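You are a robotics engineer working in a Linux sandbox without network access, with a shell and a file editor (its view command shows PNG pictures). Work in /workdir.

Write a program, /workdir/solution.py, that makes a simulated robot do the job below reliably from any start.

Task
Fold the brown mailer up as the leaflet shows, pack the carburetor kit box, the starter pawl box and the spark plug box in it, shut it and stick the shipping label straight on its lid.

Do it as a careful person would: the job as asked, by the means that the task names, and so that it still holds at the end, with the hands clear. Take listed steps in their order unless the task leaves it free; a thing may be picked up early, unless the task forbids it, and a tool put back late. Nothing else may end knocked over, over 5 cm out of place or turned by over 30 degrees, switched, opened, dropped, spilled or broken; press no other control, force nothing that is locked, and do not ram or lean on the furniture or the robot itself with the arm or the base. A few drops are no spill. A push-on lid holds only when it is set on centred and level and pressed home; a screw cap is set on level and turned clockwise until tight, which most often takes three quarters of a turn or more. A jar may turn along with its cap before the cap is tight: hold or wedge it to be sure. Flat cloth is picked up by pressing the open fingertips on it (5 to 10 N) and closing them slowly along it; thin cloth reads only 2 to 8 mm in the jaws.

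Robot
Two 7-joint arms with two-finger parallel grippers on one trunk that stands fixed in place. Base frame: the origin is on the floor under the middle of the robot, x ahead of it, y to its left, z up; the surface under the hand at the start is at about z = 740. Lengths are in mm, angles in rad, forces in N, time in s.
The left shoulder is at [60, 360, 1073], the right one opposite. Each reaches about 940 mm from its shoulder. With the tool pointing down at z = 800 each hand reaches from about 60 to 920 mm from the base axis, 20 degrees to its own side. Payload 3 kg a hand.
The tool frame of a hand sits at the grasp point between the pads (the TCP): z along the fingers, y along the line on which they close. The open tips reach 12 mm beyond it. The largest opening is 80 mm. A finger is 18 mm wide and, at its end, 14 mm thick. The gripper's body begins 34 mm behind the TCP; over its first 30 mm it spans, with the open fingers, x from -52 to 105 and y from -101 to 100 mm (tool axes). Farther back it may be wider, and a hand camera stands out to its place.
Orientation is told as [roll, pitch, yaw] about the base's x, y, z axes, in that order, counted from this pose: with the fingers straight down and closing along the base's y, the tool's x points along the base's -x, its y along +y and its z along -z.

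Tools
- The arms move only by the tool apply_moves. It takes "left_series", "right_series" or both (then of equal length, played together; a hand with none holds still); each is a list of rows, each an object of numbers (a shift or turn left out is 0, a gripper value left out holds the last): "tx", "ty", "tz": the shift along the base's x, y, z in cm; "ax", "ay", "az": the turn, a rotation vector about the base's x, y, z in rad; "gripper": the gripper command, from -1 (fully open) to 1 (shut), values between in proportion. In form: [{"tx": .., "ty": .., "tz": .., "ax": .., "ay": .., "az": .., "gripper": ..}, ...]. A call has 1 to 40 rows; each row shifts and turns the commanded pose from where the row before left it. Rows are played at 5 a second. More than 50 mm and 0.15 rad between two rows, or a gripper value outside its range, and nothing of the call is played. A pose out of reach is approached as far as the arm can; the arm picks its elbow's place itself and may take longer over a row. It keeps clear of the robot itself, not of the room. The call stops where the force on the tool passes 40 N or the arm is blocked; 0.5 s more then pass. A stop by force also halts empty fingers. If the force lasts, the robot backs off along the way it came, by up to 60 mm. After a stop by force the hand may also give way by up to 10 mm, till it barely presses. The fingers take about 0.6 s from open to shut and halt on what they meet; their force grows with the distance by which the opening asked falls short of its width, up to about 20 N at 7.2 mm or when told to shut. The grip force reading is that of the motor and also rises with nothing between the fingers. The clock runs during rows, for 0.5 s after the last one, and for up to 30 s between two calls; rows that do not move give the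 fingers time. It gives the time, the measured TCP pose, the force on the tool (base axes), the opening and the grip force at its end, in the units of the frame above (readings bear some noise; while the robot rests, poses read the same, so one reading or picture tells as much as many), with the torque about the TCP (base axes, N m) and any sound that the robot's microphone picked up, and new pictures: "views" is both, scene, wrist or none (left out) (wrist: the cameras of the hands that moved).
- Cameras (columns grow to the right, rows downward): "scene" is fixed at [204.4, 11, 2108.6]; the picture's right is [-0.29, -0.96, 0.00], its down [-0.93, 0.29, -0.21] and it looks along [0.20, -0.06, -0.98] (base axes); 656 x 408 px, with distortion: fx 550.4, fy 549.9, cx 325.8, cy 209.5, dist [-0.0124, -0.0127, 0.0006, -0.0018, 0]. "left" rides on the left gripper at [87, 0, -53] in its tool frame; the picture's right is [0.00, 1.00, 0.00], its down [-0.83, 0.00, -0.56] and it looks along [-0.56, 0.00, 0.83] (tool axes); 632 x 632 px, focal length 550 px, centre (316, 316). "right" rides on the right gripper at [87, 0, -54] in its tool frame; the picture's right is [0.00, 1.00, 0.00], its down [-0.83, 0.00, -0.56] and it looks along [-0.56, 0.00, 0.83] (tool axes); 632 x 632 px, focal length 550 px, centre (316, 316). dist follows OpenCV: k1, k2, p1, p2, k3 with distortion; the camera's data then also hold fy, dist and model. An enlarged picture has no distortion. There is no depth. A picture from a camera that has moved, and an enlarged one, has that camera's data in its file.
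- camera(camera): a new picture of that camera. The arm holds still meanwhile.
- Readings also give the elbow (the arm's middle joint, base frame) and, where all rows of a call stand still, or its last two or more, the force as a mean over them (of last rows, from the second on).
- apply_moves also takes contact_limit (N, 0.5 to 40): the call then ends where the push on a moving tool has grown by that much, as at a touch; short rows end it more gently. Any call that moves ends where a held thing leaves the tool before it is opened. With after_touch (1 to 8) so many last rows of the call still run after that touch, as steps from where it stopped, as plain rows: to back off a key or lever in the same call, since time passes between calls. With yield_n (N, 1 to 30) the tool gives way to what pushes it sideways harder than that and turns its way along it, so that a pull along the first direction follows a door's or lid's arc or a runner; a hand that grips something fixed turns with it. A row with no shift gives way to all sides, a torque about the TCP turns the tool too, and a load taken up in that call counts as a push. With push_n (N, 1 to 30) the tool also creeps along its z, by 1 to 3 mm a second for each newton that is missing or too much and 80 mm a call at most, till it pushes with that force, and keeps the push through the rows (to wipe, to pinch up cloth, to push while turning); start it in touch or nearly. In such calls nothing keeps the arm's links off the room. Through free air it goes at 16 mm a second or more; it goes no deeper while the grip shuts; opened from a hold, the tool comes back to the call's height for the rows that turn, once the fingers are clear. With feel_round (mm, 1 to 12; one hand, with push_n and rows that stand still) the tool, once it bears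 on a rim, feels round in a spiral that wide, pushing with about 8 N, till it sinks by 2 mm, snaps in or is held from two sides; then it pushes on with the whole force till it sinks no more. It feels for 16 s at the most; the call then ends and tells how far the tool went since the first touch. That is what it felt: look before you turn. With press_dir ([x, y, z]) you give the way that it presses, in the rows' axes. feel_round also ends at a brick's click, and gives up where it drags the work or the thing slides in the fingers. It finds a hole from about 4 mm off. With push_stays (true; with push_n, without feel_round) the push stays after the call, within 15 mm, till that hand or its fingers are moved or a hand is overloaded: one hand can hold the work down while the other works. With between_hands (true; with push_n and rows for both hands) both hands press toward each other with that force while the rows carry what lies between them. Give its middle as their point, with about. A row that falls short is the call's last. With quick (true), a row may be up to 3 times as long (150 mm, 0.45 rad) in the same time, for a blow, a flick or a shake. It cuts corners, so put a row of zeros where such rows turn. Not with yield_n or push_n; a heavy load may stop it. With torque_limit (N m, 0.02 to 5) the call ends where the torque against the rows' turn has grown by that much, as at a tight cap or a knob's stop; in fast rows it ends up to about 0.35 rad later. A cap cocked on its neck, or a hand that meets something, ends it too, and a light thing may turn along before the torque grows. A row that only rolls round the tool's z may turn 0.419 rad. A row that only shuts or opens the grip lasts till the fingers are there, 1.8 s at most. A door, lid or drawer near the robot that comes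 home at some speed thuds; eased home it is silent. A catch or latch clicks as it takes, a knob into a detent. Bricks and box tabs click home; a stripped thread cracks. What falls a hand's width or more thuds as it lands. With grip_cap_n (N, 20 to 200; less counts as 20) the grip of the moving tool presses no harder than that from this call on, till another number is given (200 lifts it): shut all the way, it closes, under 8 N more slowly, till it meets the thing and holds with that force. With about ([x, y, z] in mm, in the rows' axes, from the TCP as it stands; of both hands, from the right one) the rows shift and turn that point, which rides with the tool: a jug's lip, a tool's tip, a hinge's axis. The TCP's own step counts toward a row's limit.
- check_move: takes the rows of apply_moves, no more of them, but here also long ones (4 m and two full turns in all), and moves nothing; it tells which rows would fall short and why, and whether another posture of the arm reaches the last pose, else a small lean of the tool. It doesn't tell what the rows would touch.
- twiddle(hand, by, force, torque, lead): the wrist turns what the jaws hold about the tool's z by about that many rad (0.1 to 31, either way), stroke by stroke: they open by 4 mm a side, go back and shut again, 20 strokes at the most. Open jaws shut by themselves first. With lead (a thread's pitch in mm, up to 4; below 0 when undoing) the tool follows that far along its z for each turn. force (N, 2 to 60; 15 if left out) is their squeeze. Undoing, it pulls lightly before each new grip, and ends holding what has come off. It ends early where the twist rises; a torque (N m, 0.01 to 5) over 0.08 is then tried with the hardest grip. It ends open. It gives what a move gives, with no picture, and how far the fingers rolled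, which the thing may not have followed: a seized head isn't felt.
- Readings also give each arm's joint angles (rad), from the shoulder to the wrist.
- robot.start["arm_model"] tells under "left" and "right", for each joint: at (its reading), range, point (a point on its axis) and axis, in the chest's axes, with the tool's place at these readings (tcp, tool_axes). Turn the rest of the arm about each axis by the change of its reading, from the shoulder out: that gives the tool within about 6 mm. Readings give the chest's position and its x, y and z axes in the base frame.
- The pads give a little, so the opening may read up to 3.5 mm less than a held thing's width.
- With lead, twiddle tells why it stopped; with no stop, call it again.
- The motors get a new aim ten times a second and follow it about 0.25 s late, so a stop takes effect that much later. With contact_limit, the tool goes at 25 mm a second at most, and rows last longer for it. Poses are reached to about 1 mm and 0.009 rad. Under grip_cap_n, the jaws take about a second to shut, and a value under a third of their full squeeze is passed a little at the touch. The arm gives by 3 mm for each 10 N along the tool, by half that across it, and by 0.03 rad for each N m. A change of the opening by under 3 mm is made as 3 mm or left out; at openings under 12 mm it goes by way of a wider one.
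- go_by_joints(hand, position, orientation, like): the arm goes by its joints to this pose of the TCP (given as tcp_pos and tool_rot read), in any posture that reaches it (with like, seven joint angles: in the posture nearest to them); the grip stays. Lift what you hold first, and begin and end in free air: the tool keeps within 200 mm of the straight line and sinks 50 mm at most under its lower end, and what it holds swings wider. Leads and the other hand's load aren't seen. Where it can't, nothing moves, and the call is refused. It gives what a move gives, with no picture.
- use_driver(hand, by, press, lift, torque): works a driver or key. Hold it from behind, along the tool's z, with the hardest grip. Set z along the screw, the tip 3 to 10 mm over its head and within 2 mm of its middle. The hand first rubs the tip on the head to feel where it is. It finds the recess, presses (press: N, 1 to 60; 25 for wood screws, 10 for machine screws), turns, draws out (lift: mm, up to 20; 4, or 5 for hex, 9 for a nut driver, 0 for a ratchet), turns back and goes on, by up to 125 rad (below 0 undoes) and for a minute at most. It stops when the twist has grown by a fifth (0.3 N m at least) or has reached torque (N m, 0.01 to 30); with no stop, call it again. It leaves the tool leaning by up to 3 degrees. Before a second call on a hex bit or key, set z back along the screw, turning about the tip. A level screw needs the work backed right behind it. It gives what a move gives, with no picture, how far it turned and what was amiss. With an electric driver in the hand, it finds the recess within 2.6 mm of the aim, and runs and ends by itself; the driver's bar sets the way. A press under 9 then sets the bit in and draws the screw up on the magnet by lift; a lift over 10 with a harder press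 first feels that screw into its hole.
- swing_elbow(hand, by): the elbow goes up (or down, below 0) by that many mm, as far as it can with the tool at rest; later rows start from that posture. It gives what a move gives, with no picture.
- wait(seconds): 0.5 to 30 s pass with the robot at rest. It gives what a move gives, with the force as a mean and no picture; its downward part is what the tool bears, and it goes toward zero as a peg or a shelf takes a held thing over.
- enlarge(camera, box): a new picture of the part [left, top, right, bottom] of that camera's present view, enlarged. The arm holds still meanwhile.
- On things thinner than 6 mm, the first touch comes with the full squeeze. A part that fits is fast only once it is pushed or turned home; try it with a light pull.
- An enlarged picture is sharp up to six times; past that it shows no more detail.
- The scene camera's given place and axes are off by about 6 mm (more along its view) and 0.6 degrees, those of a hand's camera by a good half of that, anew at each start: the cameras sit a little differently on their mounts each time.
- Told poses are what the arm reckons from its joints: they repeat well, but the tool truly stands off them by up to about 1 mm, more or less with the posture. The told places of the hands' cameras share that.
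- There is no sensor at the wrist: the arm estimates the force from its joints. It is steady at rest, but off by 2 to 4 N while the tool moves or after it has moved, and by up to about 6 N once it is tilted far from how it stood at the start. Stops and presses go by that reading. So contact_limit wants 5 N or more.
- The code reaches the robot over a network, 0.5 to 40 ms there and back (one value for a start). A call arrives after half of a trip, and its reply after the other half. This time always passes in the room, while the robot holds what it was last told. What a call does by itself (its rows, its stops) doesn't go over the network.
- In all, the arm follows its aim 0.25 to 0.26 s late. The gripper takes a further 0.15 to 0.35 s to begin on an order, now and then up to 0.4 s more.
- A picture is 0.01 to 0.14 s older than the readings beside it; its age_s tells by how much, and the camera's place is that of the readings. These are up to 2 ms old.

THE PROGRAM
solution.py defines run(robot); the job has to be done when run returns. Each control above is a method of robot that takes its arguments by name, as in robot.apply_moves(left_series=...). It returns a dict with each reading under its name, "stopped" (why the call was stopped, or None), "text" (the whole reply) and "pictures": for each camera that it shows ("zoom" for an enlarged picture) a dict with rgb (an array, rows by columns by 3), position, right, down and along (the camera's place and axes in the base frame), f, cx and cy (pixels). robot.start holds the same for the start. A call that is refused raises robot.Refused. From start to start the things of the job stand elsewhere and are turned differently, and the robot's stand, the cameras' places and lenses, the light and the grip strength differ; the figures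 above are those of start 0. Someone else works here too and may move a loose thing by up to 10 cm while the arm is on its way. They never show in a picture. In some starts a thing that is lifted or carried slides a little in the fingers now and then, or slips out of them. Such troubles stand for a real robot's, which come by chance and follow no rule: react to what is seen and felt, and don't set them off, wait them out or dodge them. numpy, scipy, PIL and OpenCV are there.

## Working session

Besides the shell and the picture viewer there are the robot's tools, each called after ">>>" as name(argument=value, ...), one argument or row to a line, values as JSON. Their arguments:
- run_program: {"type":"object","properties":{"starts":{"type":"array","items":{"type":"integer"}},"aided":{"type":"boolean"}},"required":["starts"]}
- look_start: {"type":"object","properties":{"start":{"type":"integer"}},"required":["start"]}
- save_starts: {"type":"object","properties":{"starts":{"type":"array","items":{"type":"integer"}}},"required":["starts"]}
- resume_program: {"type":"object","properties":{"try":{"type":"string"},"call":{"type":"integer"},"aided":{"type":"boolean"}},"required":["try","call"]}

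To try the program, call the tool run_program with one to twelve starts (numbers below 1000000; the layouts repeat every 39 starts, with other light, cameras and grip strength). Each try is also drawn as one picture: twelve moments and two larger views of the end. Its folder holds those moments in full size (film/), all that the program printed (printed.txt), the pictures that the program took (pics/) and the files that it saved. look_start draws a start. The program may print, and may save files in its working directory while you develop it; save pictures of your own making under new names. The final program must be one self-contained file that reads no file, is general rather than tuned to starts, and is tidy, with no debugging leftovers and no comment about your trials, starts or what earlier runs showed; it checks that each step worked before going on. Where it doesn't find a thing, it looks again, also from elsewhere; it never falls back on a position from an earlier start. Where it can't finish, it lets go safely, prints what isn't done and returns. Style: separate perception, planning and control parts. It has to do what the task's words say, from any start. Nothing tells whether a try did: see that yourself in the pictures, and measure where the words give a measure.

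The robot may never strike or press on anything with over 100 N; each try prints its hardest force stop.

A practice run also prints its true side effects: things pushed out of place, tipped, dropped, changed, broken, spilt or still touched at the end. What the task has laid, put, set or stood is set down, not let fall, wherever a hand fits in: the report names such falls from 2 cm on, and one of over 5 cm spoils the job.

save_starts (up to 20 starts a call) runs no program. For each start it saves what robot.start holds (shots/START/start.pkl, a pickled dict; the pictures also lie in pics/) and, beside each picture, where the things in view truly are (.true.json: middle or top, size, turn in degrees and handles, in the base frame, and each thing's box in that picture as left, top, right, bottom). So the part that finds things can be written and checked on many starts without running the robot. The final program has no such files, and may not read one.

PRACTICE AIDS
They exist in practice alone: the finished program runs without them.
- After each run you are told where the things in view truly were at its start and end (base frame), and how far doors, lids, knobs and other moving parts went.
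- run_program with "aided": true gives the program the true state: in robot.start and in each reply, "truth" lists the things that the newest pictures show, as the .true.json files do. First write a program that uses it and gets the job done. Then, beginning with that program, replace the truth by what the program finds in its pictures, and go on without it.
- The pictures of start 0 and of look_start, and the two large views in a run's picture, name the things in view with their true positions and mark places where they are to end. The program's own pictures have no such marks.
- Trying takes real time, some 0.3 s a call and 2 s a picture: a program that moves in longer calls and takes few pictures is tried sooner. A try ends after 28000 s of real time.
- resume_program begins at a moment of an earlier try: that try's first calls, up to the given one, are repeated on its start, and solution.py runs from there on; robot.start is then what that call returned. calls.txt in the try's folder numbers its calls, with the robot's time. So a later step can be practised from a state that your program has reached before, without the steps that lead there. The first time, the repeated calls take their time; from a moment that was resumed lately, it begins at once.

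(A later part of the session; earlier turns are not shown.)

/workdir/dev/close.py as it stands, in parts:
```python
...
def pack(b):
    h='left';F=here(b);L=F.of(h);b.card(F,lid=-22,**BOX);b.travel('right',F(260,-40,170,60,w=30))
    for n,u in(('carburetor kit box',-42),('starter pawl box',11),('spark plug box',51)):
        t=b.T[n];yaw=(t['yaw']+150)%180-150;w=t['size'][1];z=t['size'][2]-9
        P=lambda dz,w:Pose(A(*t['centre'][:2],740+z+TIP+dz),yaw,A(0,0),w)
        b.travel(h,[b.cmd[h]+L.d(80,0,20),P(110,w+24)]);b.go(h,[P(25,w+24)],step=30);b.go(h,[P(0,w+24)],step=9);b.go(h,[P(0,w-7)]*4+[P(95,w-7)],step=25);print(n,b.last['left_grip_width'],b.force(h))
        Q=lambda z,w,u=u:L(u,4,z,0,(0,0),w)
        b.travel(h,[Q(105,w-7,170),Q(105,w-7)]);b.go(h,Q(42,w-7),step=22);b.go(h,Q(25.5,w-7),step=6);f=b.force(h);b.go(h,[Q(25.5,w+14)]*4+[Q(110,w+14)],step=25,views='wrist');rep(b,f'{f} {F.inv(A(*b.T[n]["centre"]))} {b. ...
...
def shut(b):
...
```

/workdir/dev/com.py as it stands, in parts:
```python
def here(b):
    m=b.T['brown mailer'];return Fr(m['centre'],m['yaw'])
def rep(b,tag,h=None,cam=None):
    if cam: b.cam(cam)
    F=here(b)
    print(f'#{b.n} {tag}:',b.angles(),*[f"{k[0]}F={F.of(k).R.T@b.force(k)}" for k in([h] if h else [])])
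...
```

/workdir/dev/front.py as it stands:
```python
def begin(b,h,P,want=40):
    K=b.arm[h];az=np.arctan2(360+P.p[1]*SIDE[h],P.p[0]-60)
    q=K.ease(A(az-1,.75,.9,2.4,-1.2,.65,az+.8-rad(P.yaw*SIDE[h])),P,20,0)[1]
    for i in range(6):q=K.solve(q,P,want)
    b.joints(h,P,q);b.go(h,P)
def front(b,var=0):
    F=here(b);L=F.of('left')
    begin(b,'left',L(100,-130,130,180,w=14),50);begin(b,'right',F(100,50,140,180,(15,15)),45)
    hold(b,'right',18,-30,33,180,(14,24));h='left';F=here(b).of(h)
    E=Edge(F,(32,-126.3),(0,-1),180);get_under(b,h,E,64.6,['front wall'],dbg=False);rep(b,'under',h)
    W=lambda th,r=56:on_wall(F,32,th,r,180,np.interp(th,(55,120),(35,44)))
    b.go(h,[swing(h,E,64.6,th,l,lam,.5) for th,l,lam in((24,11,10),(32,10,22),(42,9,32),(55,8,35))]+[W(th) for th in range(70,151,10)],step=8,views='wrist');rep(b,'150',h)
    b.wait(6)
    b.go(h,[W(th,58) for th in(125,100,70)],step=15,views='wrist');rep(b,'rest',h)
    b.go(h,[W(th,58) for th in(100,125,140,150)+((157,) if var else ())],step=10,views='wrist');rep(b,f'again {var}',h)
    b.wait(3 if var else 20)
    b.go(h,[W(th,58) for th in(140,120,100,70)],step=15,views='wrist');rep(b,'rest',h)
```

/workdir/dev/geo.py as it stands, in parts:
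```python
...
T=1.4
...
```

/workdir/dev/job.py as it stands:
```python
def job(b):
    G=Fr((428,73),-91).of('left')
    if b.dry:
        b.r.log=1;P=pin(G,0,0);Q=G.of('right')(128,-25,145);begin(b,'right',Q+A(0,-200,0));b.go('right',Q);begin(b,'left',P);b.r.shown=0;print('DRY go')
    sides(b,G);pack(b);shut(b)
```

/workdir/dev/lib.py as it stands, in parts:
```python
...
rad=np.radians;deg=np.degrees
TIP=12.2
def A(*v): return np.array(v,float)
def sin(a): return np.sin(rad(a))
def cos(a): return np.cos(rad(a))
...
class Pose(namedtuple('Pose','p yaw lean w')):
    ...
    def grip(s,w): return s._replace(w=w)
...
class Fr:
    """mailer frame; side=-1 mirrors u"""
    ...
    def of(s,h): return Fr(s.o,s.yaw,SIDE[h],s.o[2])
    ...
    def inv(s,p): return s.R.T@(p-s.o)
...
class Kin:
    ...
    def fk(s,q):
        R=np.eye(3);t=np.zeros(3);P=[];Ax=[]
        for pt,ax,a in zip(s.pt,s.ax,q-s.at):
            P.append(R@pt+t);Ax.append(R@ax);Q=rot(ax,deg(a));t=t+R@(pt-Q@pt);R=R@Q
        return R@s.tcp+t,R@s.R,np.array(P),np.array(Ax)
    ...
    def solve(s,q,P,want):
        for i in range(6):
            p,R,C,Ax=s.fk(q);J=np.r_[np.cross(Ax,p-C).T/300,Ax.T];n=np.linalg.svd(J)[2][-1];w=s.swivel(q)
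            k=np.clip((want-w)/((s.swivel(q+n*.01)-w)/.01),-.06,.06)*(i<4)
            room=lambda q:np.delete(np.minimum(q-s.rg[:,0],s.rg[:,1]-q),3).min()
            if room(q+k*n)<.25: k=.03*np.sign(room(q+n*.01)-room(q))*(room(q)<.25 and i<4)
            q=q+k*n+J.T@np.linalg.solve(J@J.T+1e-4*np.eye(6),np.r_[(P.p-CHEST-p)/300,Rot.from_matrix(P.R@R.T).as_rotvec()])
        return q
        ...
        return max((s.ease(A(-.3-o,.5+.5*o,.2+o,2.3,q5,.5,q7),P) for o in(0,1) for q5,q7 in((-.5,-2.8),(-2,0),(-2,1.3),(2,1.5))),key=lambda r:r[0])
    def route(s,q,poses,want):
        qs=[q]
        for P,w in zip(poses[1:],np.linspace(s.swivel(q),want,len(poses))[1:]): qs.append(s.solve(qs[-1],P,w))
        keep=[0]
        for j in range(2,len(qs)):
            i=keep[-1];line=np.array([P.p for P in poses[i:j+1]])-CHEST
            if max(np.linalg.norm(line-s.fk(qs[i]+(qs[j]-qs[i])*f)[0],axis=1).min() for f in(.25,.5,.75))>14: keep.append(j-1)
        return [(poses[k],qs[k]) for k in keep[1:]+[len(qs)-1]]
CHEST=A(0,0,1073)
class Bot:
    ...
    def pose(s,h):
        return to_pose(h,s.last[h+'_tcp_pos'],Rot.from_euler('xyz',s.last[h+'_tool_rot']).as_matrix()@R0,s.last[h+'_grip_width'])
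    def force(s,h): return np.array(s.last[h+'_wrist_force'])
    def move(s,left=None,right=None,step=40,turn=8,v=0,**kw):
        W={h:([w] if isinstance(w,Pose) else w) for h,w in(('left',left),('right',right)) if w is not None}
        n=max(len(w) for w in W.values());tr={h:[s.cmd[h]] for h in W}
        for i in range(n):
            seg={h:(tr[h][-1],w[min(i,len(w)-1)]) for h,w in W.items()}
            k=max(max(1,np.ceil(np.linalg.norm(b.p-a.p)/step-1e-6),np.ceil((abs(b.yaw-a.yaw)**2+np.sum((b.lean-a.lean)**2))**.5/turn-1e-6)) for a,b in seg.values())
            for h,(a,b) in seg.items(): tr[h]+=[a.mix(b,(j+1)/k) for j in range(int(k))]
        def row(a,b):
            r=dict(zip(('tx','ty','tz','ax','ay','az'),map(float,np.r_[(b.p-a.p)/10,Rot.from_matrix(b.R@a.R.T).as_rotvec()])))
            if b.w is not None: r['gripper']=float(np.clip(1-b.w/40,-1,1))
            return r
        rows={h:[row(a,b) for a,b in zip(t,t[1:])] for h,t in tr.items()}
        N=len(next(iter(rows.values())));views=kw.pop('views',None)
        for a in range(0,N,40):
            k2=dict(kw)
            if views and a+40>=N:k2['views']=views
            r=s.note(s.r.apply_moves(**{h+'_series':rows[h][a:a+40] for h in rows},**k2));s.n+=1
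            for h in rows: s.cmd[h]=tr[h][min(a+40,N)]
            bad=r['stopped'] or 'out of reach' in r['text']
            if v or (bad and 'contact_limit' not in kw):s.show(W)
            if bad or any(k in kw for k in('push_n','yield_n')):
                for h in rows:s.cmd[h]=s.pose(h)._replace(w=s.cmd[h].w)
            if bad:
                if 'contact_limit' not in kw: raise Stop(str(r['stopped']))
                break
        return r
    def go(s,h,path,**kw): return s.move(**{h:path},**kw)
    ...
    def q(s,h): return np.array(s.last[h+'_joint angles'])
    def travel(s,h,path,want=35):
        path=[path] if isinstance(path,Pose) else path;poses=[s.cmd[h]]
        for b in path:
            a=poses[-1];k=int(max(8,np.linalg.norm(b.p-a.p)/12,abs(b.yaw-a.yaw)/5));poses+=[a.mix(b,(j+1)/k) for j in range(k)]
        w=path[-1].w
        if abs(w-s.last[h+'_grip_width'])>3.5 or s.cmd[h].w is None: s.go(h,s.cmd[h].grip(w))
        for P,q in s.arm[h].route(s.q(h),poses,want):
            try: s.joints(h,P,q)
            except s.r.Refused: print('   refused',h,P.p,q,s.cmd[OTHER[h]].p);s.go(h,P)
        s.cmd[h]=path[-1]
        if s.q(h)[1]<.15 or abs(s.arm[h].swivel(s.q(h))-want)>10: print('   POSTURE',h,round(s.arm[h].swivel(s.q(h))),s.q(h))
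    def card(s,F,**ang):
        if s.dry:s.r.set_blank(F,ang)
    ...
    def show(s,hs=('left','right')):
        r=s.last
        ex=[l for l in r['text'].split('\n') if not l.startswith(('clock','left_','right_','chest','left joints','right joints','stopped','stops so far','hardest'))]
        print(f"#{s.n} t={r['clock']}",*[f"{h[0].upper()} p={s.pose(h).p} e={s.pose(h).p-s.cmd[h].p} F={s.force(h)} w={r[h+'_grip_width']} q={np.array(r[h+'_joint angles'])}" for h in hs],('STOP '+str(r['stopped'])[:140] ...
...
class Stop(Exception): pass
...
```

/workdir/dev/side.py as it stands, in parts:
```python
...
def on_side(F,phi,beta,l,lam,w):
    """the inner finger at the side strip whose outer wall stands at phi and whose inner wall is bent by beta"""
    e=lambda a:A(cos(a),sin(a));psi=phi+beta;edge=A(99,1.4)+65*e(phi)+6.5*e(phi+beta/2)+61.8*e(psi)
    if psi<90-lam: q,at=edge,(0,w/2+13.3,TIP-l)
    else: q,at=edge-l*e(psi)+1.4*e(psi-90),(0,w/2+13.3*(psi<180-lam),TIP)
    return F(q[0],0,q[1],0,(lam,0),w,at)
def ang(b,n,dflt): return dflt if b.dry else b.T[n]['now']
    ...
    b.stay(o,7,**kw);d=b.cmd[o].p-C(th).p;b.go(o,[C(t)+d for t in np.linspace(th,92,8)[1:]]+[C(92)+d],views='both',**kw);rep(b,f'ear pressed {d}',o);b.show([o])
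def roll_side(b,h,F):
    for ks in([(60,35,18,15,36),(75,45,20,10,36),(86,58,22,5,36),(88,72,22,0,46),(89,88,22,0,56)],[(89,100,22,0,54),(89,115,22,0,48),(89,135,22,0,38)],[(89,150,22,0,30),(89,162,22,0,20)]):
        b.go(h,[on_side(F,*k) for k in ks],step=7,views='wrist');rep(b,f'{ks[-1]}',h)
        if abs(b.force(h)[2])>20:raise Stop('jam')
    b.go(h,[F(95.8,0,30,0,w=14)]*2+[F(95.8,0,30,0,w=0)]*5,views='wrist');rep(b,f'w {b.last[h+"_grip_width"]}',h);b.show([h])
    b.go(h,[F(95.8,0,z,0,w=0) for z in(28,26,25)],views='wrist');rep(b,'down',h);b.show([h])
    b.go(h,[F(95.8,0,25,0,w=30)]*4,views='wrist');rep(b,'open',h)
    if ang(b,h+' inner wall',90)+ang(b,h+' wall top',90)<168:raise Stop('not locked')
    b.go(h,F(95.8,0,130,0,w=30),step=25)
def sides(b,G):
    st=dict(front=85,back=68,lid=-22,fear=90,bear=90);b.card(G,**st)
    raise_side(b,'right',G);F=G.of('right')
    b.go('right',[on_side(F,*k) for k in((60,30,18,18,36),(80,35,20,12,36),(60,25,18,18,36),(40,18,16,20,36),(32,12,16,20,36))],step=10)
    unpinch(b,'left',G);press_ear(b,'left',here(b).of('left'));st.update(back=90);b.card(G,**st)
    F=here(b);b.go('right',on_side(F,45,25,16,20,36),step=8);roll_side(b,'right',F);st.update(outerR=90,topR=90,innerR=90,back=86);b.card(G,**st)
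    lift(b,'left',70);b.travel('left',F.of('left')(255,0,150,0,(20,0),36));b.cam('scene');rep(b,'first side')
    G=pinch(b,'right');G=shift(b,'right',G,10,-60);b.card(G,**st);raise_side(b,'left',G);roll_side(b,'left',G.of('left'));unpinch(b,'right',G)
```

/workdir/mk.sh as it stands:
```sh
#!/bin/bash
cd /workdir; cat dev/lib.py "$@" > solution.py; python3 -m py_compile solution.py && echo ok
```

View /workdir/v/a.png

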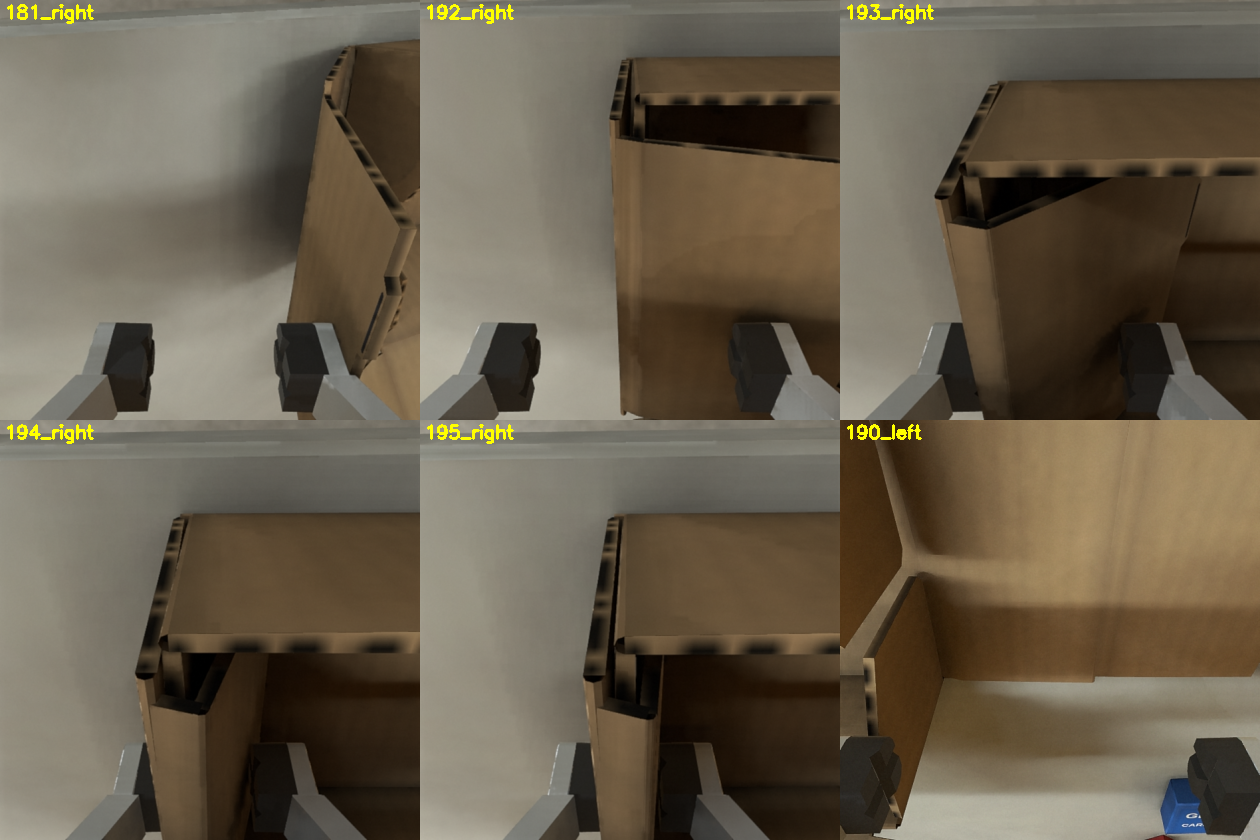

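```bash
cd /workdir; python3 - <<'E'
s=open('dev/lib.py').read()
a=s.index("    def route(");b=s.index("        keep=[0]")
s=s[:a]+'''    def reach(s,q,P,n=4):
        for i in range(n):
            p,R,C,Ax=s.fk(q);J=np.r_[np.cross(Ax,p-C).T/300,Ax.T]
            d=J.T@np.linalg.solve(J@J.T+1e-3*np.eye(6),np.r_[(P.p-CHEST-p)/300,Rot.from_matrix(P.R@R.T).as_rotvec()]);q=q+d/max(1,abs(d).max()/.4)
        return q
    def posture(s,P,want):
        az=np.arctan2(360+P.p[1]*s.side,P.p[0]-60);q=s.reach(A(az-1,.75,.9,2.4,-1.2,.65,az+.8-rad(P.yaw*s.side)),P,14)
        for i in range(6):q=s.solve(q,P,want)
        return q
    def route(s,q,poses,goal):
        qs=[q]
        for i,P in enumerate(poses[1:]): qs.append(s.reach(qs[-1]+(goal-qs[-1])/(len(poses)-1-i),P))
'''+s[b:]
s=s.replace("def travel(s,h,path,want=35):","def travel(s,h,path,want=35,goal=None):")
s=s.replace("for P,q in s.arm[h].route(s.q(h),poses,want):","for P,q in s.arm[h].route(s.q(h),poses,s.arm[h].posture(path[-1],want) if goal is None else goal):\n            if np.minimum(q-s.arm[h].rg[:,0]+[0,1.7,0,0,0,0,0],s.arm[h].rg[:,1]-q).min()<.08:print('   LIMIT',h,P.p,q)")
s=s.replace("""            bad=r['stopped'] or 'out of reach' in r['text']
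""","""            if 'left the tool' in str(r['stopped']) and not carry:
                print('   (left the tool)',r['stopped'][:30]);k=a+int(r['stopped'].split('row ')[1].split()[0])-1
                for h in rows:s.cmd[h]=s.pose(h)._replace(w=s.cmd[h].w)
                return s.move(**{h:tr[h][k+1:] for h in rows},step=49,turn=8.4,views=views,**kw)
            bad=r['stopped'] or 'out of reach' in r['text']
""").replace("step=40,turn=8,v=0,**kw","step=40,turn=8,v=0,carry=False,**kw")
open('dev/lib.py','w').write(s)
s=open('dev/side.py').read()
s=s.replace("""    b.go(h,[F(95.8,0,30,0,w=14)]*2""","""    seat(b,h,F)
def seat(b,h,F):
    b.go(h,[F(95.8,0,30,0,w=14)]*2""")
s=s.replace("roll_side(b,'right',F);st.update","roll_side(b,'right',F);second(b,G)\ndef second(b,G):\n    F=here(b);st=dict(front=85,back=68,lid=-22,fear=90,bear=90);st.update")
open('dev/side.py','w').write(s)
E
./mk.sh dev/com.py dev/front.py dev/ears.py dev/side.py dev/close.py dev/job.py; NW=100 python3 dev/dry.py 24 runs/047_start24/last.pkl -v | cut -c1-230 | grep -v ' box' | grep -E 'DRY|POST|dry|rror|LIMIT' | tail -30
```

```text
ok
DRY go
   DRY call 21: {'hands body/body': (20.9, 4)}
   DRY call 22: {'hands body/body': (24.5, 0)}
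   DRY call 64: {'left body/topR': (3.9, 2)}
   DRY call 65: {'left body/topR': (3.9, 0)}
   DRY call 78: {'left body/topL': (3.9, 2)}
   DRY call 79: {'left body/topL': (3.9, 0)}
   DRY call 89: {'left body/topL': (3.9, 2)}
   DRY call 90: {'left body/topL': (3.9, 0)}
   DRY call 100: {'hands body/body': (16.0, 14)}
   DRY call 101: {'hands body/body': (18.5, 0)}
   DRY call 103: {'hands body/body': (16.0, 5)}
   DRY call 113: {'hands body/body': (16.0, 14)}
   DRY call 114: {'hands body/body': (18.5, 0)}
   DRY call 116: {'hands body/body': (16.0, 5)}
POST [-1.   0.4  1.5  2.3 -0.4  0.8  0.6] 22.7026344973744
   DRY call 123: {'left body/wingL': (2.3, 16)}
dry done 141 calls {'right': [-1.11, 0.75, 1.47, 2.61, -0.92, 0.48, -0.44], 'left': [-0.46, 0.26, 1.21, 2.52, -0.46, 0.58, -0.45]}
```

```bash
cd /workdir; python3 - <<'E'
s=open('dev/side.py').read()
a=s.index("def seat(");b=s.index("def sides(")
s=s[:a]+'''def seat(b,h,F):
    b.go(h,[F(95.8,0,30,0,w=13)]*4,views='wrist');rep(b,f'w {b.last[h+"_grip_width"]}',h);b.show([h])
    for zs in((27,24),(22,21),(19,18)):
        b.go(h,[F(95.8,0,z,0,w=13) for z in zs],views='wrist');rep(b,f'down {zs}',h);b.show([h])
        if b.force(h)[2]>12:break
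    b.go(h,[b.cmd[h].grip(0)]*4,views='wrist');rep(b,f'w {b.last[h+"_grip_width"]}',h);b.show([h])
    b.go(h,[b.cmd[h].grip(30)]*4,views='wrist');rep(b,'open',h)
    b.go(h,F(95.8,0,130,0,w=30),step=25,views='wrist');rep(b,'up',h)
    if ang(b,h+' inner wall',90)+ang(b,h+' wall top',90)<168:raise Stop('not locked')
'''+s[b:]
open('dev/side.py','w').write(s)
E
cat > dev/job.py <<'E'
def job(b):
    G=Fr((431,75),-91).of('left');b.T['brown mailer']=dict(centre=[430.5,75.5,741],yaw=-91)
    seat(b,'right',G.of('right'));second(b,G);pack(b);shut(b)
E
./mk.sh dev/com.py dev/front.py dev/ears.py dev/side.py dev/close.py dev/job.py
```

```text
ok
```

>>> resume_program(
  try="054_start24",
  call=154,
  aided=true,
)

```text
start 24: the program ran to its end; ended at 378 s after 1 calls; force stops 3, the hardest at 40 N; side effects: po box right inner is still touched; picture: runs/055_start24/film.png
truly, at the start (base frame, mm): brown mailer middle [501.0, -9.0, 741.0], turned -89.0 degrees; carburetor kit box middle [618.0, 336.0, 748.0], turned 94.0 degrees; brown mailer inside top [505.0, -9.0, 743.0], turned -89.0 degrees; starter pawl box middle [731.0, 319.0, 748.0], turned 43.0 degrees; spark plug box middle [448.0, 355.0, 751.0], turned -173.0 degrees; shipping label middle [490.0, -388.0, 815.0], turned -67.0 degrees; brown mailer right outer wall middle [504.0, -140.0, 741.0], turned to 0.0 degrees (shut 90.0, open 0.0); brown mailer right back ear middle [596.0, -130.0, 741.0], turned to 0.0 degrees (shut 90.0, open 0.0); brown mailer right wall top middle [505.0, -176.0, 741.0], turned to 0.0 degrees (shut 90.0, open 0.0); brown mailer left inner wall middle [496.0, 193.0, 741.0], turned to 0.0 degrees (shut 90.0, open 0.0); brown mailer right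 inner wall middle [505.0, -211.0, 741.0], turned to 0.0 degrees (shut 90.0, open 0.0); brown mailer back wall middle [595.0, -7.0, 741.0], turned to -0.0 degrees (shut 90.0, open 0.0); brown mailer left wall top middle [497.0, 158.0, 741.0], turned to 0.0 degrees (shut 90.0, open 0.0); brown mailer right lid wing middle [691.0, -116.0, 741.0], turned to 0.0 degrees (shut 90.0, open 0.0); brown mailer front wall middle [407.0, -11.0, 741.0], turned to 0.0 degrees (shut 90.0, open 0.0); brown mailer left outer wall middle [498.0, 122.0, 741.0], turned to 0.0 degrees (shut 90.0, open 0.0)
truly, at the end (base frame, mm): brown mailer middle [431.0, 83.0, 741.0], turned -91.0 degrees; carburetor kit box middle [618.0, 336.0, 748.0], turned 94.0 degrees; starter pawl box middle [731.0, 319.0, 748.0], turned 43.0 degrees; shipping label middle [490.0, -388.0, 815.0], turned -67.0 degrees; brown mailer right wall top middle [430.0, -11.0, 807.0], turned to 83.1 degrees (shut 90.0, open 0.0); brown mailer right inner wall middle [430.0, 23.0, 802.0], turned to 16.8 degrees (shut 90.0, open 0.0); brown mailer right outer wall middle [430.0, -15.0, 774.0], turned to 90.4 degrees (shut 90.0, open 0.0); brown mailer left back ear middle [466.0, 178.0, 773.0], turned to 87.5 degrees (shut 90.0, open 0.0); brown mailer right front ear middle [393.0, -11.0, 775.0], turned to 90.6 degrees (shut 90.0, open 0.0); brown mailer right back ear middle [463.0, -12.0, 773.0], turned to 91.2 degrees (shut 90.0, open 0.0); brown mailer left outer wall middle [432.0, 214.0, 742.0], turned to 0.1 degrees (shut 90.0, open 0.0); brown mailer left front ear middle [395.0, 179.0, 775.0], turned to 89.2 degrees (shut 90.0, open 0.0); brown mailer left lid wing middle [517.0, 193.0, 863.0], turned to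 0.0 degrees (shut 90.0, open 0.0); brown mailer right lid wing middle [514.0, -29.0, 863.0], turned to 0.0 degrees (shut 90.0, open 0.0); brown mailer left inner wall middle [433.0, 285.0, 742.0], turned to 0.2 degrees (shut 90.0, open 0.0); brown mailer back wall middle [492.0, 82.0, 774.0], turned to 90.3 degrees (shut 90.0, open 0.0)
truly, parts that move: brown mailer right outer wall turns from 90 (shut) to 0 (open) degrees: 0 at the start, 0 to 90.4 on the way, 90.4 at the end; brown mailer right back ear turns from 90 (shut) to 0 (open) degrees: 0 at the start, 0 to 91.2 on the way, 91.2 at the end; brown mailer right wall top turns from 90 (shut) to 0 (open) degrees: 0 at the start, -0.1 to 83.2 on the way, 83.1 at the end; brown mailer left inner wall turns from 90 (shut) to 0 (open) degrees: 0 at the start, 0 to 0.2 on the way, 0.2 at the end; brown mailer right inner wall turns from 90 (shut) to 0 (open) degrees: 0 at the start, 0 to 23.8 on the way, 16.8 at the end; brown mailer back wall turns from 90 (shut) to 0 (open) degrees: -0 at the start, -0 to 90.3 on the way, 90.3 at the end; brown mailer left wall top turns from 90 (shut) to 0 (open) degrees: 0 at the start, -0.1 to 0.5 on the way, 0.4 at the end; brown mailer right lid wing turns from 90 (shut) to 0 (open) degrees: 0 at the start, 0 to 0 on the way, 0 at the end
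#1 t=378.1 R p=[429.6  -8.1 819.1] e=[ 0.3 12.7 36.9] F=[-1.2 -0.2  3.8] w=13.9 q=[-0.2  0.6  0.8  2.3 -0.8  0.6  1.3] STOP stopped in row 2 (right hand): the force on the tool passed its limit at 40 N (the readings are from after the stop); the commanded pose is 
ENDED stopped in row 2 (right hand): the force on the tool passed its limit at 40 N (the readings are from after the stop); the commanded pose is now the measured one
```

```bash
cd /workdir; tail -22 runs/055_start24/calls.txt | tr '\n' ';'; echo; tail -22 runs/054_start24/calls.txt | tr '\n' ';'; ls runs/055_start24/ runs/055_start24/pics | tail -30 | tr '\n' ' '; cat runs/055_start24/printed.txt | cut -c1-300
```

```text
134 334.6 s apply_moves;135 336.1 s apply_moves;136 337.8 s apply_moves;137 339.0 s apply_moves;138 340.3 s go_by_joints;139 343.3 s apply_moves;140 345.1 s apply_moves;141 347.4 s apply_moves;142 352.4 s apply_moves;143 355.9 s apply_moves;144 357.4 s apply_moves;145 360.4 s go_by_joints;146 361.7 s go_by_joints;147 362.8 s go_by_joints;148 364.0 s apply_moves;149 365.9 s apply_moves;150 368.1 s apply_moves;151 369.8 s apply_moves;152 374.4 s apply_moves;153 376.1 s apply_moves;154 377.3 s apply_moves;155 378.1 s apply_moves;
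134 334.6 s apply_moves;135 336.1 s apply_moves;136 337.8 s apply_moves;137 339.0 s apply_moves;138 340.3 s go_by_joints;139 343.3 s apply_moves;140 345.1 s apply_moves;141 347.4 s apply_moves;142 352.4 s apply_moves;143 355.9 s apply_moves;144 357.4 s apply_moves;145 360.4 s go_by_joints;146 361.7 s go_by_joints;147 362.8 s go_by_joints;148 364.0 s apply_moves;149 365.9 s apply_moves;150 368.1 s apply_moves;151 369.8 s apply_moves;152 374.4 s apply_moves;153 376.3 s apply_moves;154 377.5 s apply_moves;155 378.9 s apply_moves;runs/055_start24/: calls.txt film film.png first.pkl last.pkl pics printed.txt solution.py  runs/055_start24/pics: 198_right.json 198_right.png 199_right.json 199_right.png #1 t=378.1 R p=[429.6  -8.1 819.1] e=[ 0.3 12.7 36.9] F=[-1.2 -0.2  3.8] w=13.9 q=[-0.2  0.6  0.8  2.3 -0.8  0.6  1.3] STOP stopped in row 2 (right hand): the force on the tool passed its limit at 40 N (the readings are from after the stop); the commanded pose is 
ENDED stopped in row 2 (right hand): the force on the tool passed its limit at 40 N (the readings are from after the stop); the commanded pose is now the measured one
```

View /workdir/runs/055_start24/film.png

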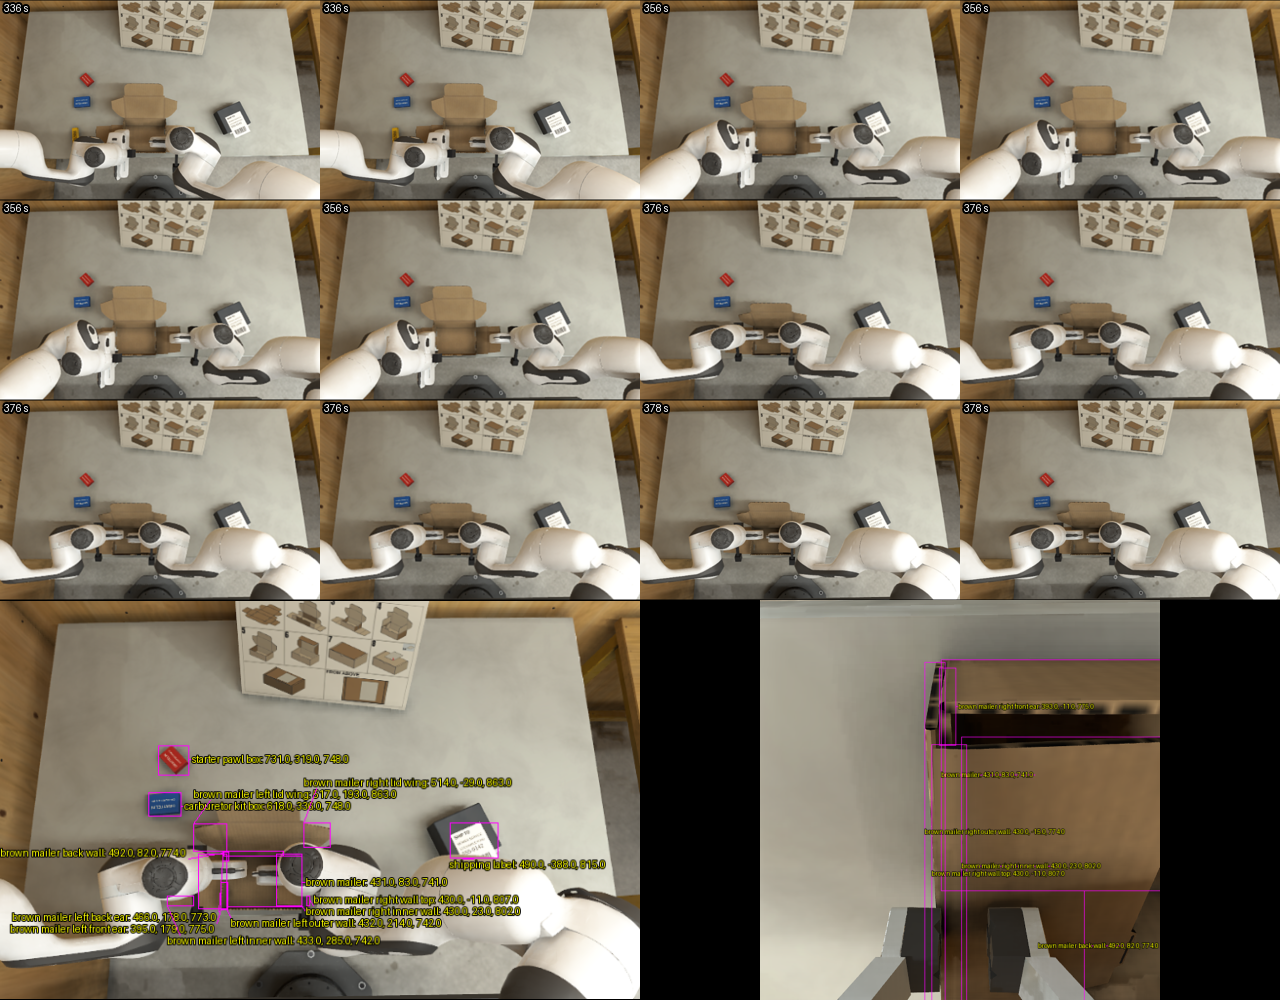

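```bash
cd /workdir; python3 - <<'E'
s=open('dev/side.py').read()
a=s.index("def roll_side(");b=s.index("def seat(")
s=s[:a]+'''def astride(F,phi,beta,lam,gap=2):
    """the inner finger on the inner wall, the outer one behind the outer wall's top"""
    P=on_side(F,phi,beta,22,lam,0);y=P.R[:,1]*F.side;top=F.p(100.4+65*cos(phi),0,1.4+65*sin(phi))
    return on_side(F,phi,beta,22,lam,(P.p-top)@y+gap)
def roll_side(b,h,F):
    for ks in([on_side(F,60,35,18,20,36),on_side(F,75,45,20,22,36),on_side(F,85,58,22,24,36),astride(F,88,72,24),astride(F,89,88,22)],
              [astride(F,89.5,100,20),astride(F,89.5,115,16),astride(F,89.5,135,10)],[astride(F,89.5,150,4),astride(F,89.5,162,0)]):
        b.go(h,ks,step=7,views='wrist');rep(b,f'{[round(k.w) for k in ks]}',h)
        if abs(b.force(h)[2])>20:raise Stop('jam')
    seat(b,h,F)
'''+s[b:]
open('dev/side.py','w').write(s)
E
cat > dev/job.py <<'E'
def job(b):
    G=Fr((431,75),-91).of('left');b.T['brown mailer']=dict(centre=[431,75,741],yaw=-91);F=here(b)
    if b.dry:
        begin(b,'right',F(255,0,130,0,(20,0),36));begin(b,'left',G(143,0,70,0,(0,-8),80));b.r.shown=0;print('DRY go');b.card(G,front=85,back=68,lid=-22,fear=90,bear=90)
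    b.go('right',on_side(F,45,25,16,20,36),step=8);roll_side(b,'right',F);second(b,G);pack(b);shut(b)
E
./mk.sh dev/com.py dev/front.py dev/ears.py dev/side.py dev/close.py dev/job.py;  NW=100 python3 dev/dry.py 24 runs/047_start24/last.pkl -v | cut -c1-230 | grep -v ' box' | grep -E 'DRY|POST|dry|rror|LIMIT|\[[0-9]+, ' | head -16
```

```text
ok
DRY go
#6 [36, 36, 36, 49, 47]:  | [431.0, 75.0, 740.0] -91 tNone rF=[-1.  -0.1 -0.4]
#7 [45, 41, 34]:  | [431.0, 75.0, 740.0] -91 tNone rF=[-1.  -0.1 -0.4]
#8 [29, 24]:  | [431.0, 75.0, 740.0] -91 tNone rF=[-1.  -0.1 -0.4]
#30 [36, 36, 36, 49, 47]:  | [441.0, 15.0, 740.0] -91 tNone lF=[-1.3  1.9  0.4]
#31 [45, 41, 34]:  | [441.0, 15.0, 740.0] -91 tNone lF=[-1.3  1.9  0.4]
#32 [29, 24]:  | [441.0, 15.0, 740.0] -91 tNone lF=[-1.3  1.9  0.4]
   DRY call 55: {'left body/topR': (3.9, 2)}
   DRY call 56: {'left body/topR': (3.9, 0)}
   DRY call 67: {'left body/topL': (3.9, 2)}
   DRY call 68: {'left body/topL': (3.9, 0)}
   DRY call 78: {'left body/topL': (3.9, 2)}
   DRY call 79: {'left body/topL': (3.9, 0)}
   DRY call 90: {'hands body/body': (16.0, 14)}
   DRY call 91: {'hands body/body': (18.5, 0)}
   DRY call 93: {'hands body/body': (16.0, 5)}
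```

```bash
cd /workdir; sed -i 's/on_side(F,60,35,18,20,36),on_side(F,75,45,20,22,36),on_side(F,85,58,22,24,36)/on_side(F,60,35,18,20,42),on_side(F,75,45,20,22,49),on_side(F,85,58,22,24,49)/' dev/side.py; ./mk.sh dev/com.py dev/front.py dev/ears.py dev/side.py dev/close.py dev/job.py
```

```text
ok
```

>>> resume_program(
  try="054_start24",
  call=150,
  aided=true,
)

```text
start 24: the program ran to its end; ended at 387 s after 11 calls; force stops 0; side effects: po box left back ear is still touched; picture: runs/056_start24/film.png
truly, at the start (base frame, mm): brown mailer middle [501.0, -9.0, 741.0], turned -89.0 degrees; carburetor kit box middle [618.0, 336.0, 748.0], turned 94.0 degrees; brown mailer inside top [505.0, -9.0, 743.0], turned -89.0 degrees; starter pawl box middle [731.0, 319.0, 748.0], turned 43.0 degrees; spark plug box middle [448.0, 355.0, 751.0], turned -173.0 degrees; shipping label middle [490.0, -388.0, 815.0], turned -67.0 degrees; brown mailer right outer wall middle [504.0, -140.0, 741.0], turned to 0.0 degrees (shut 90.0, open 0.0); brown mailer right back ear middle [596.0, -130.0, 741.0], turned to 0.0 degrees (shut 90.0, open 0.0); brown mailer right wall top middle [505.0, -176.0, 741.0], turned to 0.0 degrees (shut 90.0, open 0.0); brown mailer left inner wall middle [496.0, 193.0, 741.0], turned to 0.0 degrees (shut 90.0, open 0.0); brown mailer right inner wall middle [505.0, -211.0, 741.0], turned to 0.0 degrees (shut 90.0, open 0.0); brown mailer back wall middle [595.0, -7.0, 741.0], turned to -0.0 degrees (shut 90.0, open 0.0); brown mailer left wall top middle [497.0, 158.0, 741.0], turned to 0.0 degrees (shut 90.0, open 0.0); brown mailer right lid wing middle [691.0, -116.0, 741.0], turned to 0.0 degrees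 (shut 90.0, open 0.0); brown mailer front wall middle [407.0, -11.0, 741.0], turned to 0.0 degrees (shut 90.0, open 0.0); brown mailer left outer wall middle [498.0, 122.0, 741.0], turned to 0.0 degrees (shut 90.0, open 0.0)
truly, at the end (base frame, mm): brown mailer middle [432.0, 74.0, 742.0], turned -91.0 degrees; carburetor kit box middle [618.0, 336.0, 748.0], turned 94.0 degrees; brown mailer inside top [436.0, 74.0, 743.0], turned -91.0 degrees; starter pawl box middle [731.0, 319.0, 748.0], turned 43.0 degrees; shipping label middle [490.0, -388.0, 815.0], turned -67.0 degrees; brown mailer left back ear middle [466.0, 169.0, 772.0], turned to 89.7 degrees (shut 90.0, open 0.0); brown mailer left outer wall middle [433.0, 205.0, 742.0], turned to 0.8 degrees (shut 90.0, open 0.0); brown mailer right wall top middle [431.0, -30.0, 810.0], turned to 48.0 degrees (shut 90.0, open 0.0); brown mailer left wall top middle [433.0, 241.0, 742.0], turned to 0.5 degrees (shut 90.0, open 0.0); brown mailer left front ear middle [396.0, 170.0, 775.0], turned to 89.3 degrees (shut 90.0, open 0.0); brown mailer left lid wing middle [514.0, 185.0, 863.0], turned to 0.0 degrees (shut 90.0, open 0.0); brown mailer right inner wall middle [431.0, 1.0, 799.0], turned to 73.8 degrees (shut 90.0, open 0.0); brown mailer right lid wing middle [512.0, -38.0, 864.0], turned to 0.0 degrees (shut 90.0, open 0.0); brown mailer left inner wall middle [434.0, 276.0, 743.0], turned to 0.2 degrees (shut 90.0, open 0.0); brown mailer right outer wall middle [431.0, -28.0, 775.0], turned to 83.0 degrees (shut 90.0, open 0.0); brown mailer right front ear middle [394.0, -21.0, 776.0], turned to 88.9 degrees (shut 90.0, open 0.0)
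truly, parts that move: brown mailer right outer wall turns from 90 (shut) to 0 (open) degrees: 0 at the start, 0 to 90.4 on the way, 83 at the end; brown mailer right back ear turns from 90 (shut) to 0 (open) degrees: 0 at the start, 0 to 90 on the way, 89.5 at the end; brown mailer right wall top turns from 90 (shut) to 0 (open) degrees: 0 at the start, -0.1 to 74.3 on the way, 48 at the end; brown mailer left inner wall turns from 90 (shut) to 0 (open) degrees: 0 at the start, 0 to 0.2 on the way, 0.2 at the end; brown mailer right inner wall turns from 90 (shut) to 0 (open) degrees: 0 at the start, 0 to 106.5 on the way, 73.8 at the end; brown mailer back wall turns from 90 (shut) to 0 (open) degrees: -0 at the start, -0 to 68.1 on the way, 68.1 at the end; brown mailer left wall top turns from 90 (shut) to 0 (open) degrees: 0 at the start, -0.1 to 0.5 on the way, 0.5 at the end; brown mailer right lid wing turns from 90 (shut) to 0 (open) degrees: 0 at the start, 0 to 0 on the way, 0 at the end
#2 [42, 49, 49, 49, 47]: Lbe=89 Lfe=89 Louter=1 Ltop=0 Rbe=90 Rfe=90 Rinner=18 Router=90 Rtop=63 | [430.0, 75.0, 741.0] -91.0 t0 rF=[ 4.  -1.1  2.9]
#3 [45, 41, 34]: Lbe=95 Lfe=89 Ltop=0 Rbe=90 Rfe=90 Rinner=70 Router=90 Rtop=67 | [431.0, 79.0, 741.0] -91.0 t0 rF=[-0.7 -1.3  3.2]
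#4 [29, 24]: Lbe=96 Lfe=89 Ltop=0 Rbe=90 Rfe=89 Rinner=93 Router=89 Rtop=74 | [431.0, 79.0, 741.0] -91.0 t0 rF=[-3.5 -0.4  1.2]
#5 w 13.9: Lbe=91 Lfe=89 Ltop=0 Rbe=90 Rfe=90 Rinner=100 Router=89 Rtop=73 | [431.0, 75.0, 742.0] -91.0 t0 rF=[-5.8 -0.1 -0.3]
#5 t=378.4 R p=[429.3 -18.6 782.2] e=[-0.   2.2  0. ] F=[ 0.   5.8 -0.3] w=13.9 q=[ 0.   0.6  0.6  2.3 -0.8  0.5  1.3] 
#6 down (27, 24): Lbe=91 Lfe=89 Ltop=0 Rbe=90 Rfe=90 Rinner=100 Router=89 Rtop=73 | [431.0, 75.0, 741.0] -91.0 t0 rF=[-4.4 -1.6  8.7]
#6 t=379.4 R p=[429.6 -18.8 780.3] e=[0.3 2.  4.1] F=[-1.5  4.4  8.7] w=14.2 q=[ 0.   0.6  0.6  2.3 -0.8  0.5  1.3] 
#7 down (22, 21): Lbe=91 Lfe=89 Ltop=0 Rbe=90 Rfe=90 Rinner=100 Router=89 Rtop=73 | [431.0, 75.0, 741.0] -91.0 t0 rF=[-4.  -2.4  9.1]
#7 t=380.3 R p=[429.7 -18.6 778. ] e=[0.4 2.2 4.8] F=[-2.3  4.   9.1] w=14.4 q=[ 0.   0.6  0.6  2.3 -0.8  0.5  1.3] 
#8 down (19, 18): Lbe=90 Lfe=89 Ltop=0 Rbe=90 Rfe=90 Rinner=101 Router=89 Rtop=72 | [431.0, 75.0, 741.0] -91.0 t0 rF=[-4.1 -1.1 11.1]
#8 t=381.2 R p=[429.8 -18.5 775.6] e=[0.5 2.3 5.4] F=[-1.   4.1 11.1] w=14.4 q=[ 0.   0.6  0.6  2.3 -0.8  0.5  1.3] 
#9 w 12.0: Lbe=90 Lfe=89 Ltop=0 Rbe=90 Rfe=90 Rinner=106 Router=90 Rtop=70 | [431.0, 75.0, 741.0] -91.0 t0 rF=[ 0.1 -3.  15.6]
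#9 t=383.0 R p=[429.8 -19.7 776. ] e=[0.5 1.1 5.8] F=[-3.   0.  15.6] w=12.0 q=[ 0.   0.6  0.6  2.3 -0.8  0.5  1.3] 
#10 open: Lbe=91 Lfe=89 Ltop=0 Rbe=90 Rfe=89 Rinner=100 Router=89 Rtop=66 | [431.0, 75.0, 741.0] -91.0 t0 rF=[-1.8 -1.3  1.1]
#11 up: Lbe=90 Lfe=89 Louter=1 Ltop=0 Rfe=89 Rinner=74 Router=83 Rtop=48 | [432.0, 74.0, 742.0] -91.0 t0 rF=[-1.  -1.1 -0.5]
ENDED not locked
```

```bash
cd /workdir; ls runs/056_start24/pics | tr '\n' ' '; python3 - <<'E'
import cv2,glob,numpy as np
fs=sorted(glob.glob('/workdir/runs/056_start24/pics/*right.png'))
ims=[cv2.resize(cv2.imread(f)[200:632,170:470],None,fx=1.4,fy=1.4) for f in (fs[-4],fs[-3],fs[-2])]
cv2.imwrite('/workdir/v/a.png',np.hstack(ims))
E
```

```text
193_left.json 193_left.png 193_scene.json 193_scene.png 195_right.json 195_right.png 196_right.json 196_right.png 197_right.json 197_right.png 198_right.json 198_right.png 199_right.json 199_right.png 200_right.json 200_right.png 201_right.json 201_right.png 202_right.json 202_right.png 203_right.json 203_right.png 204_right.json 204_right.png 
```

View /workdir/v/a.png

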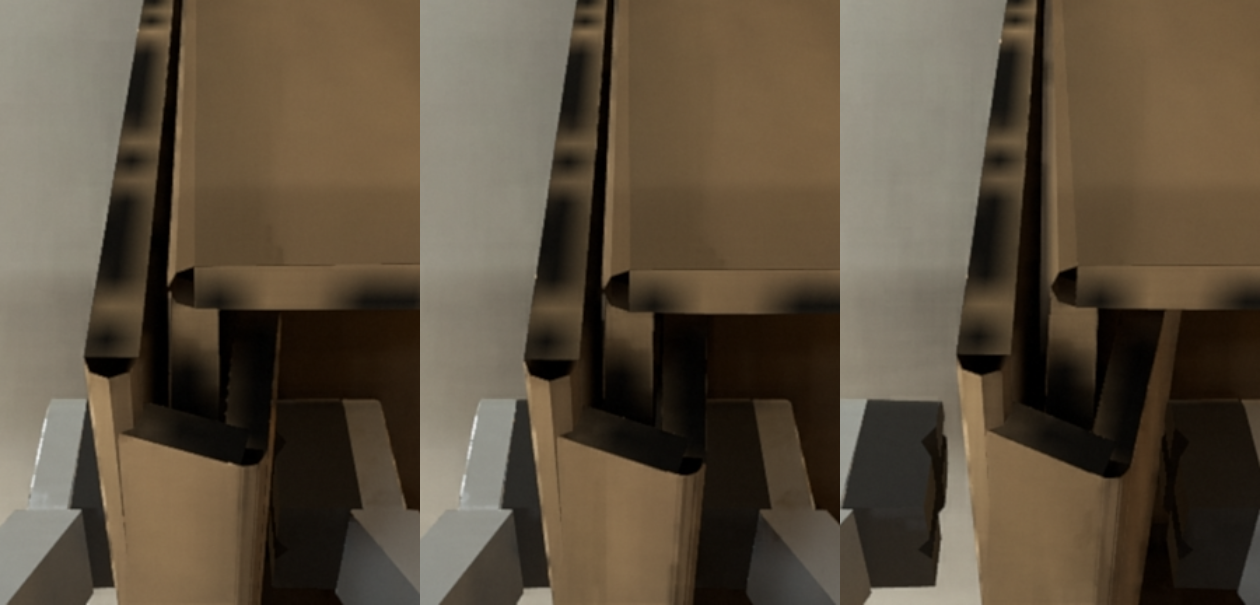

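```bash
cd /workdir; cat > dev/job.py <<'E'
def job(b):
    G=Fr((431,75),-91).of('left');b.T['brown mailer']=dict(centre=[431,75,741],yaw=-91);F=here(b);h='right'
    b.cmd[h]=F(94.8,0,18,0,w=13)
    for z,w in((16,13),(14,13),(12.5,13),(12.5,9),(12.5,0),(12.5,30)):
        if b.force(h)[2]>28:z=F.inv(b.cmd[h].p)[2]-TIP
        b.go(h,[F(94.8,0,z,0,w=w)]*3,views='wrist');rep(b,f'down {z} {w}',h);b.show([h])
    b.go(h,F(95.8,0,130,0,w=30),step=25,views='wrist');rep(b,'up',h)
    if ang(b,h+' inner wall',90)+ang(b,h+' wall top',90)<168:raise Stop('not locked')
E
./mk.sh dev/com.py dev/front.py dev/ears.py dev/side.py dev/close.py dev/job.py
```

```text
ok
```

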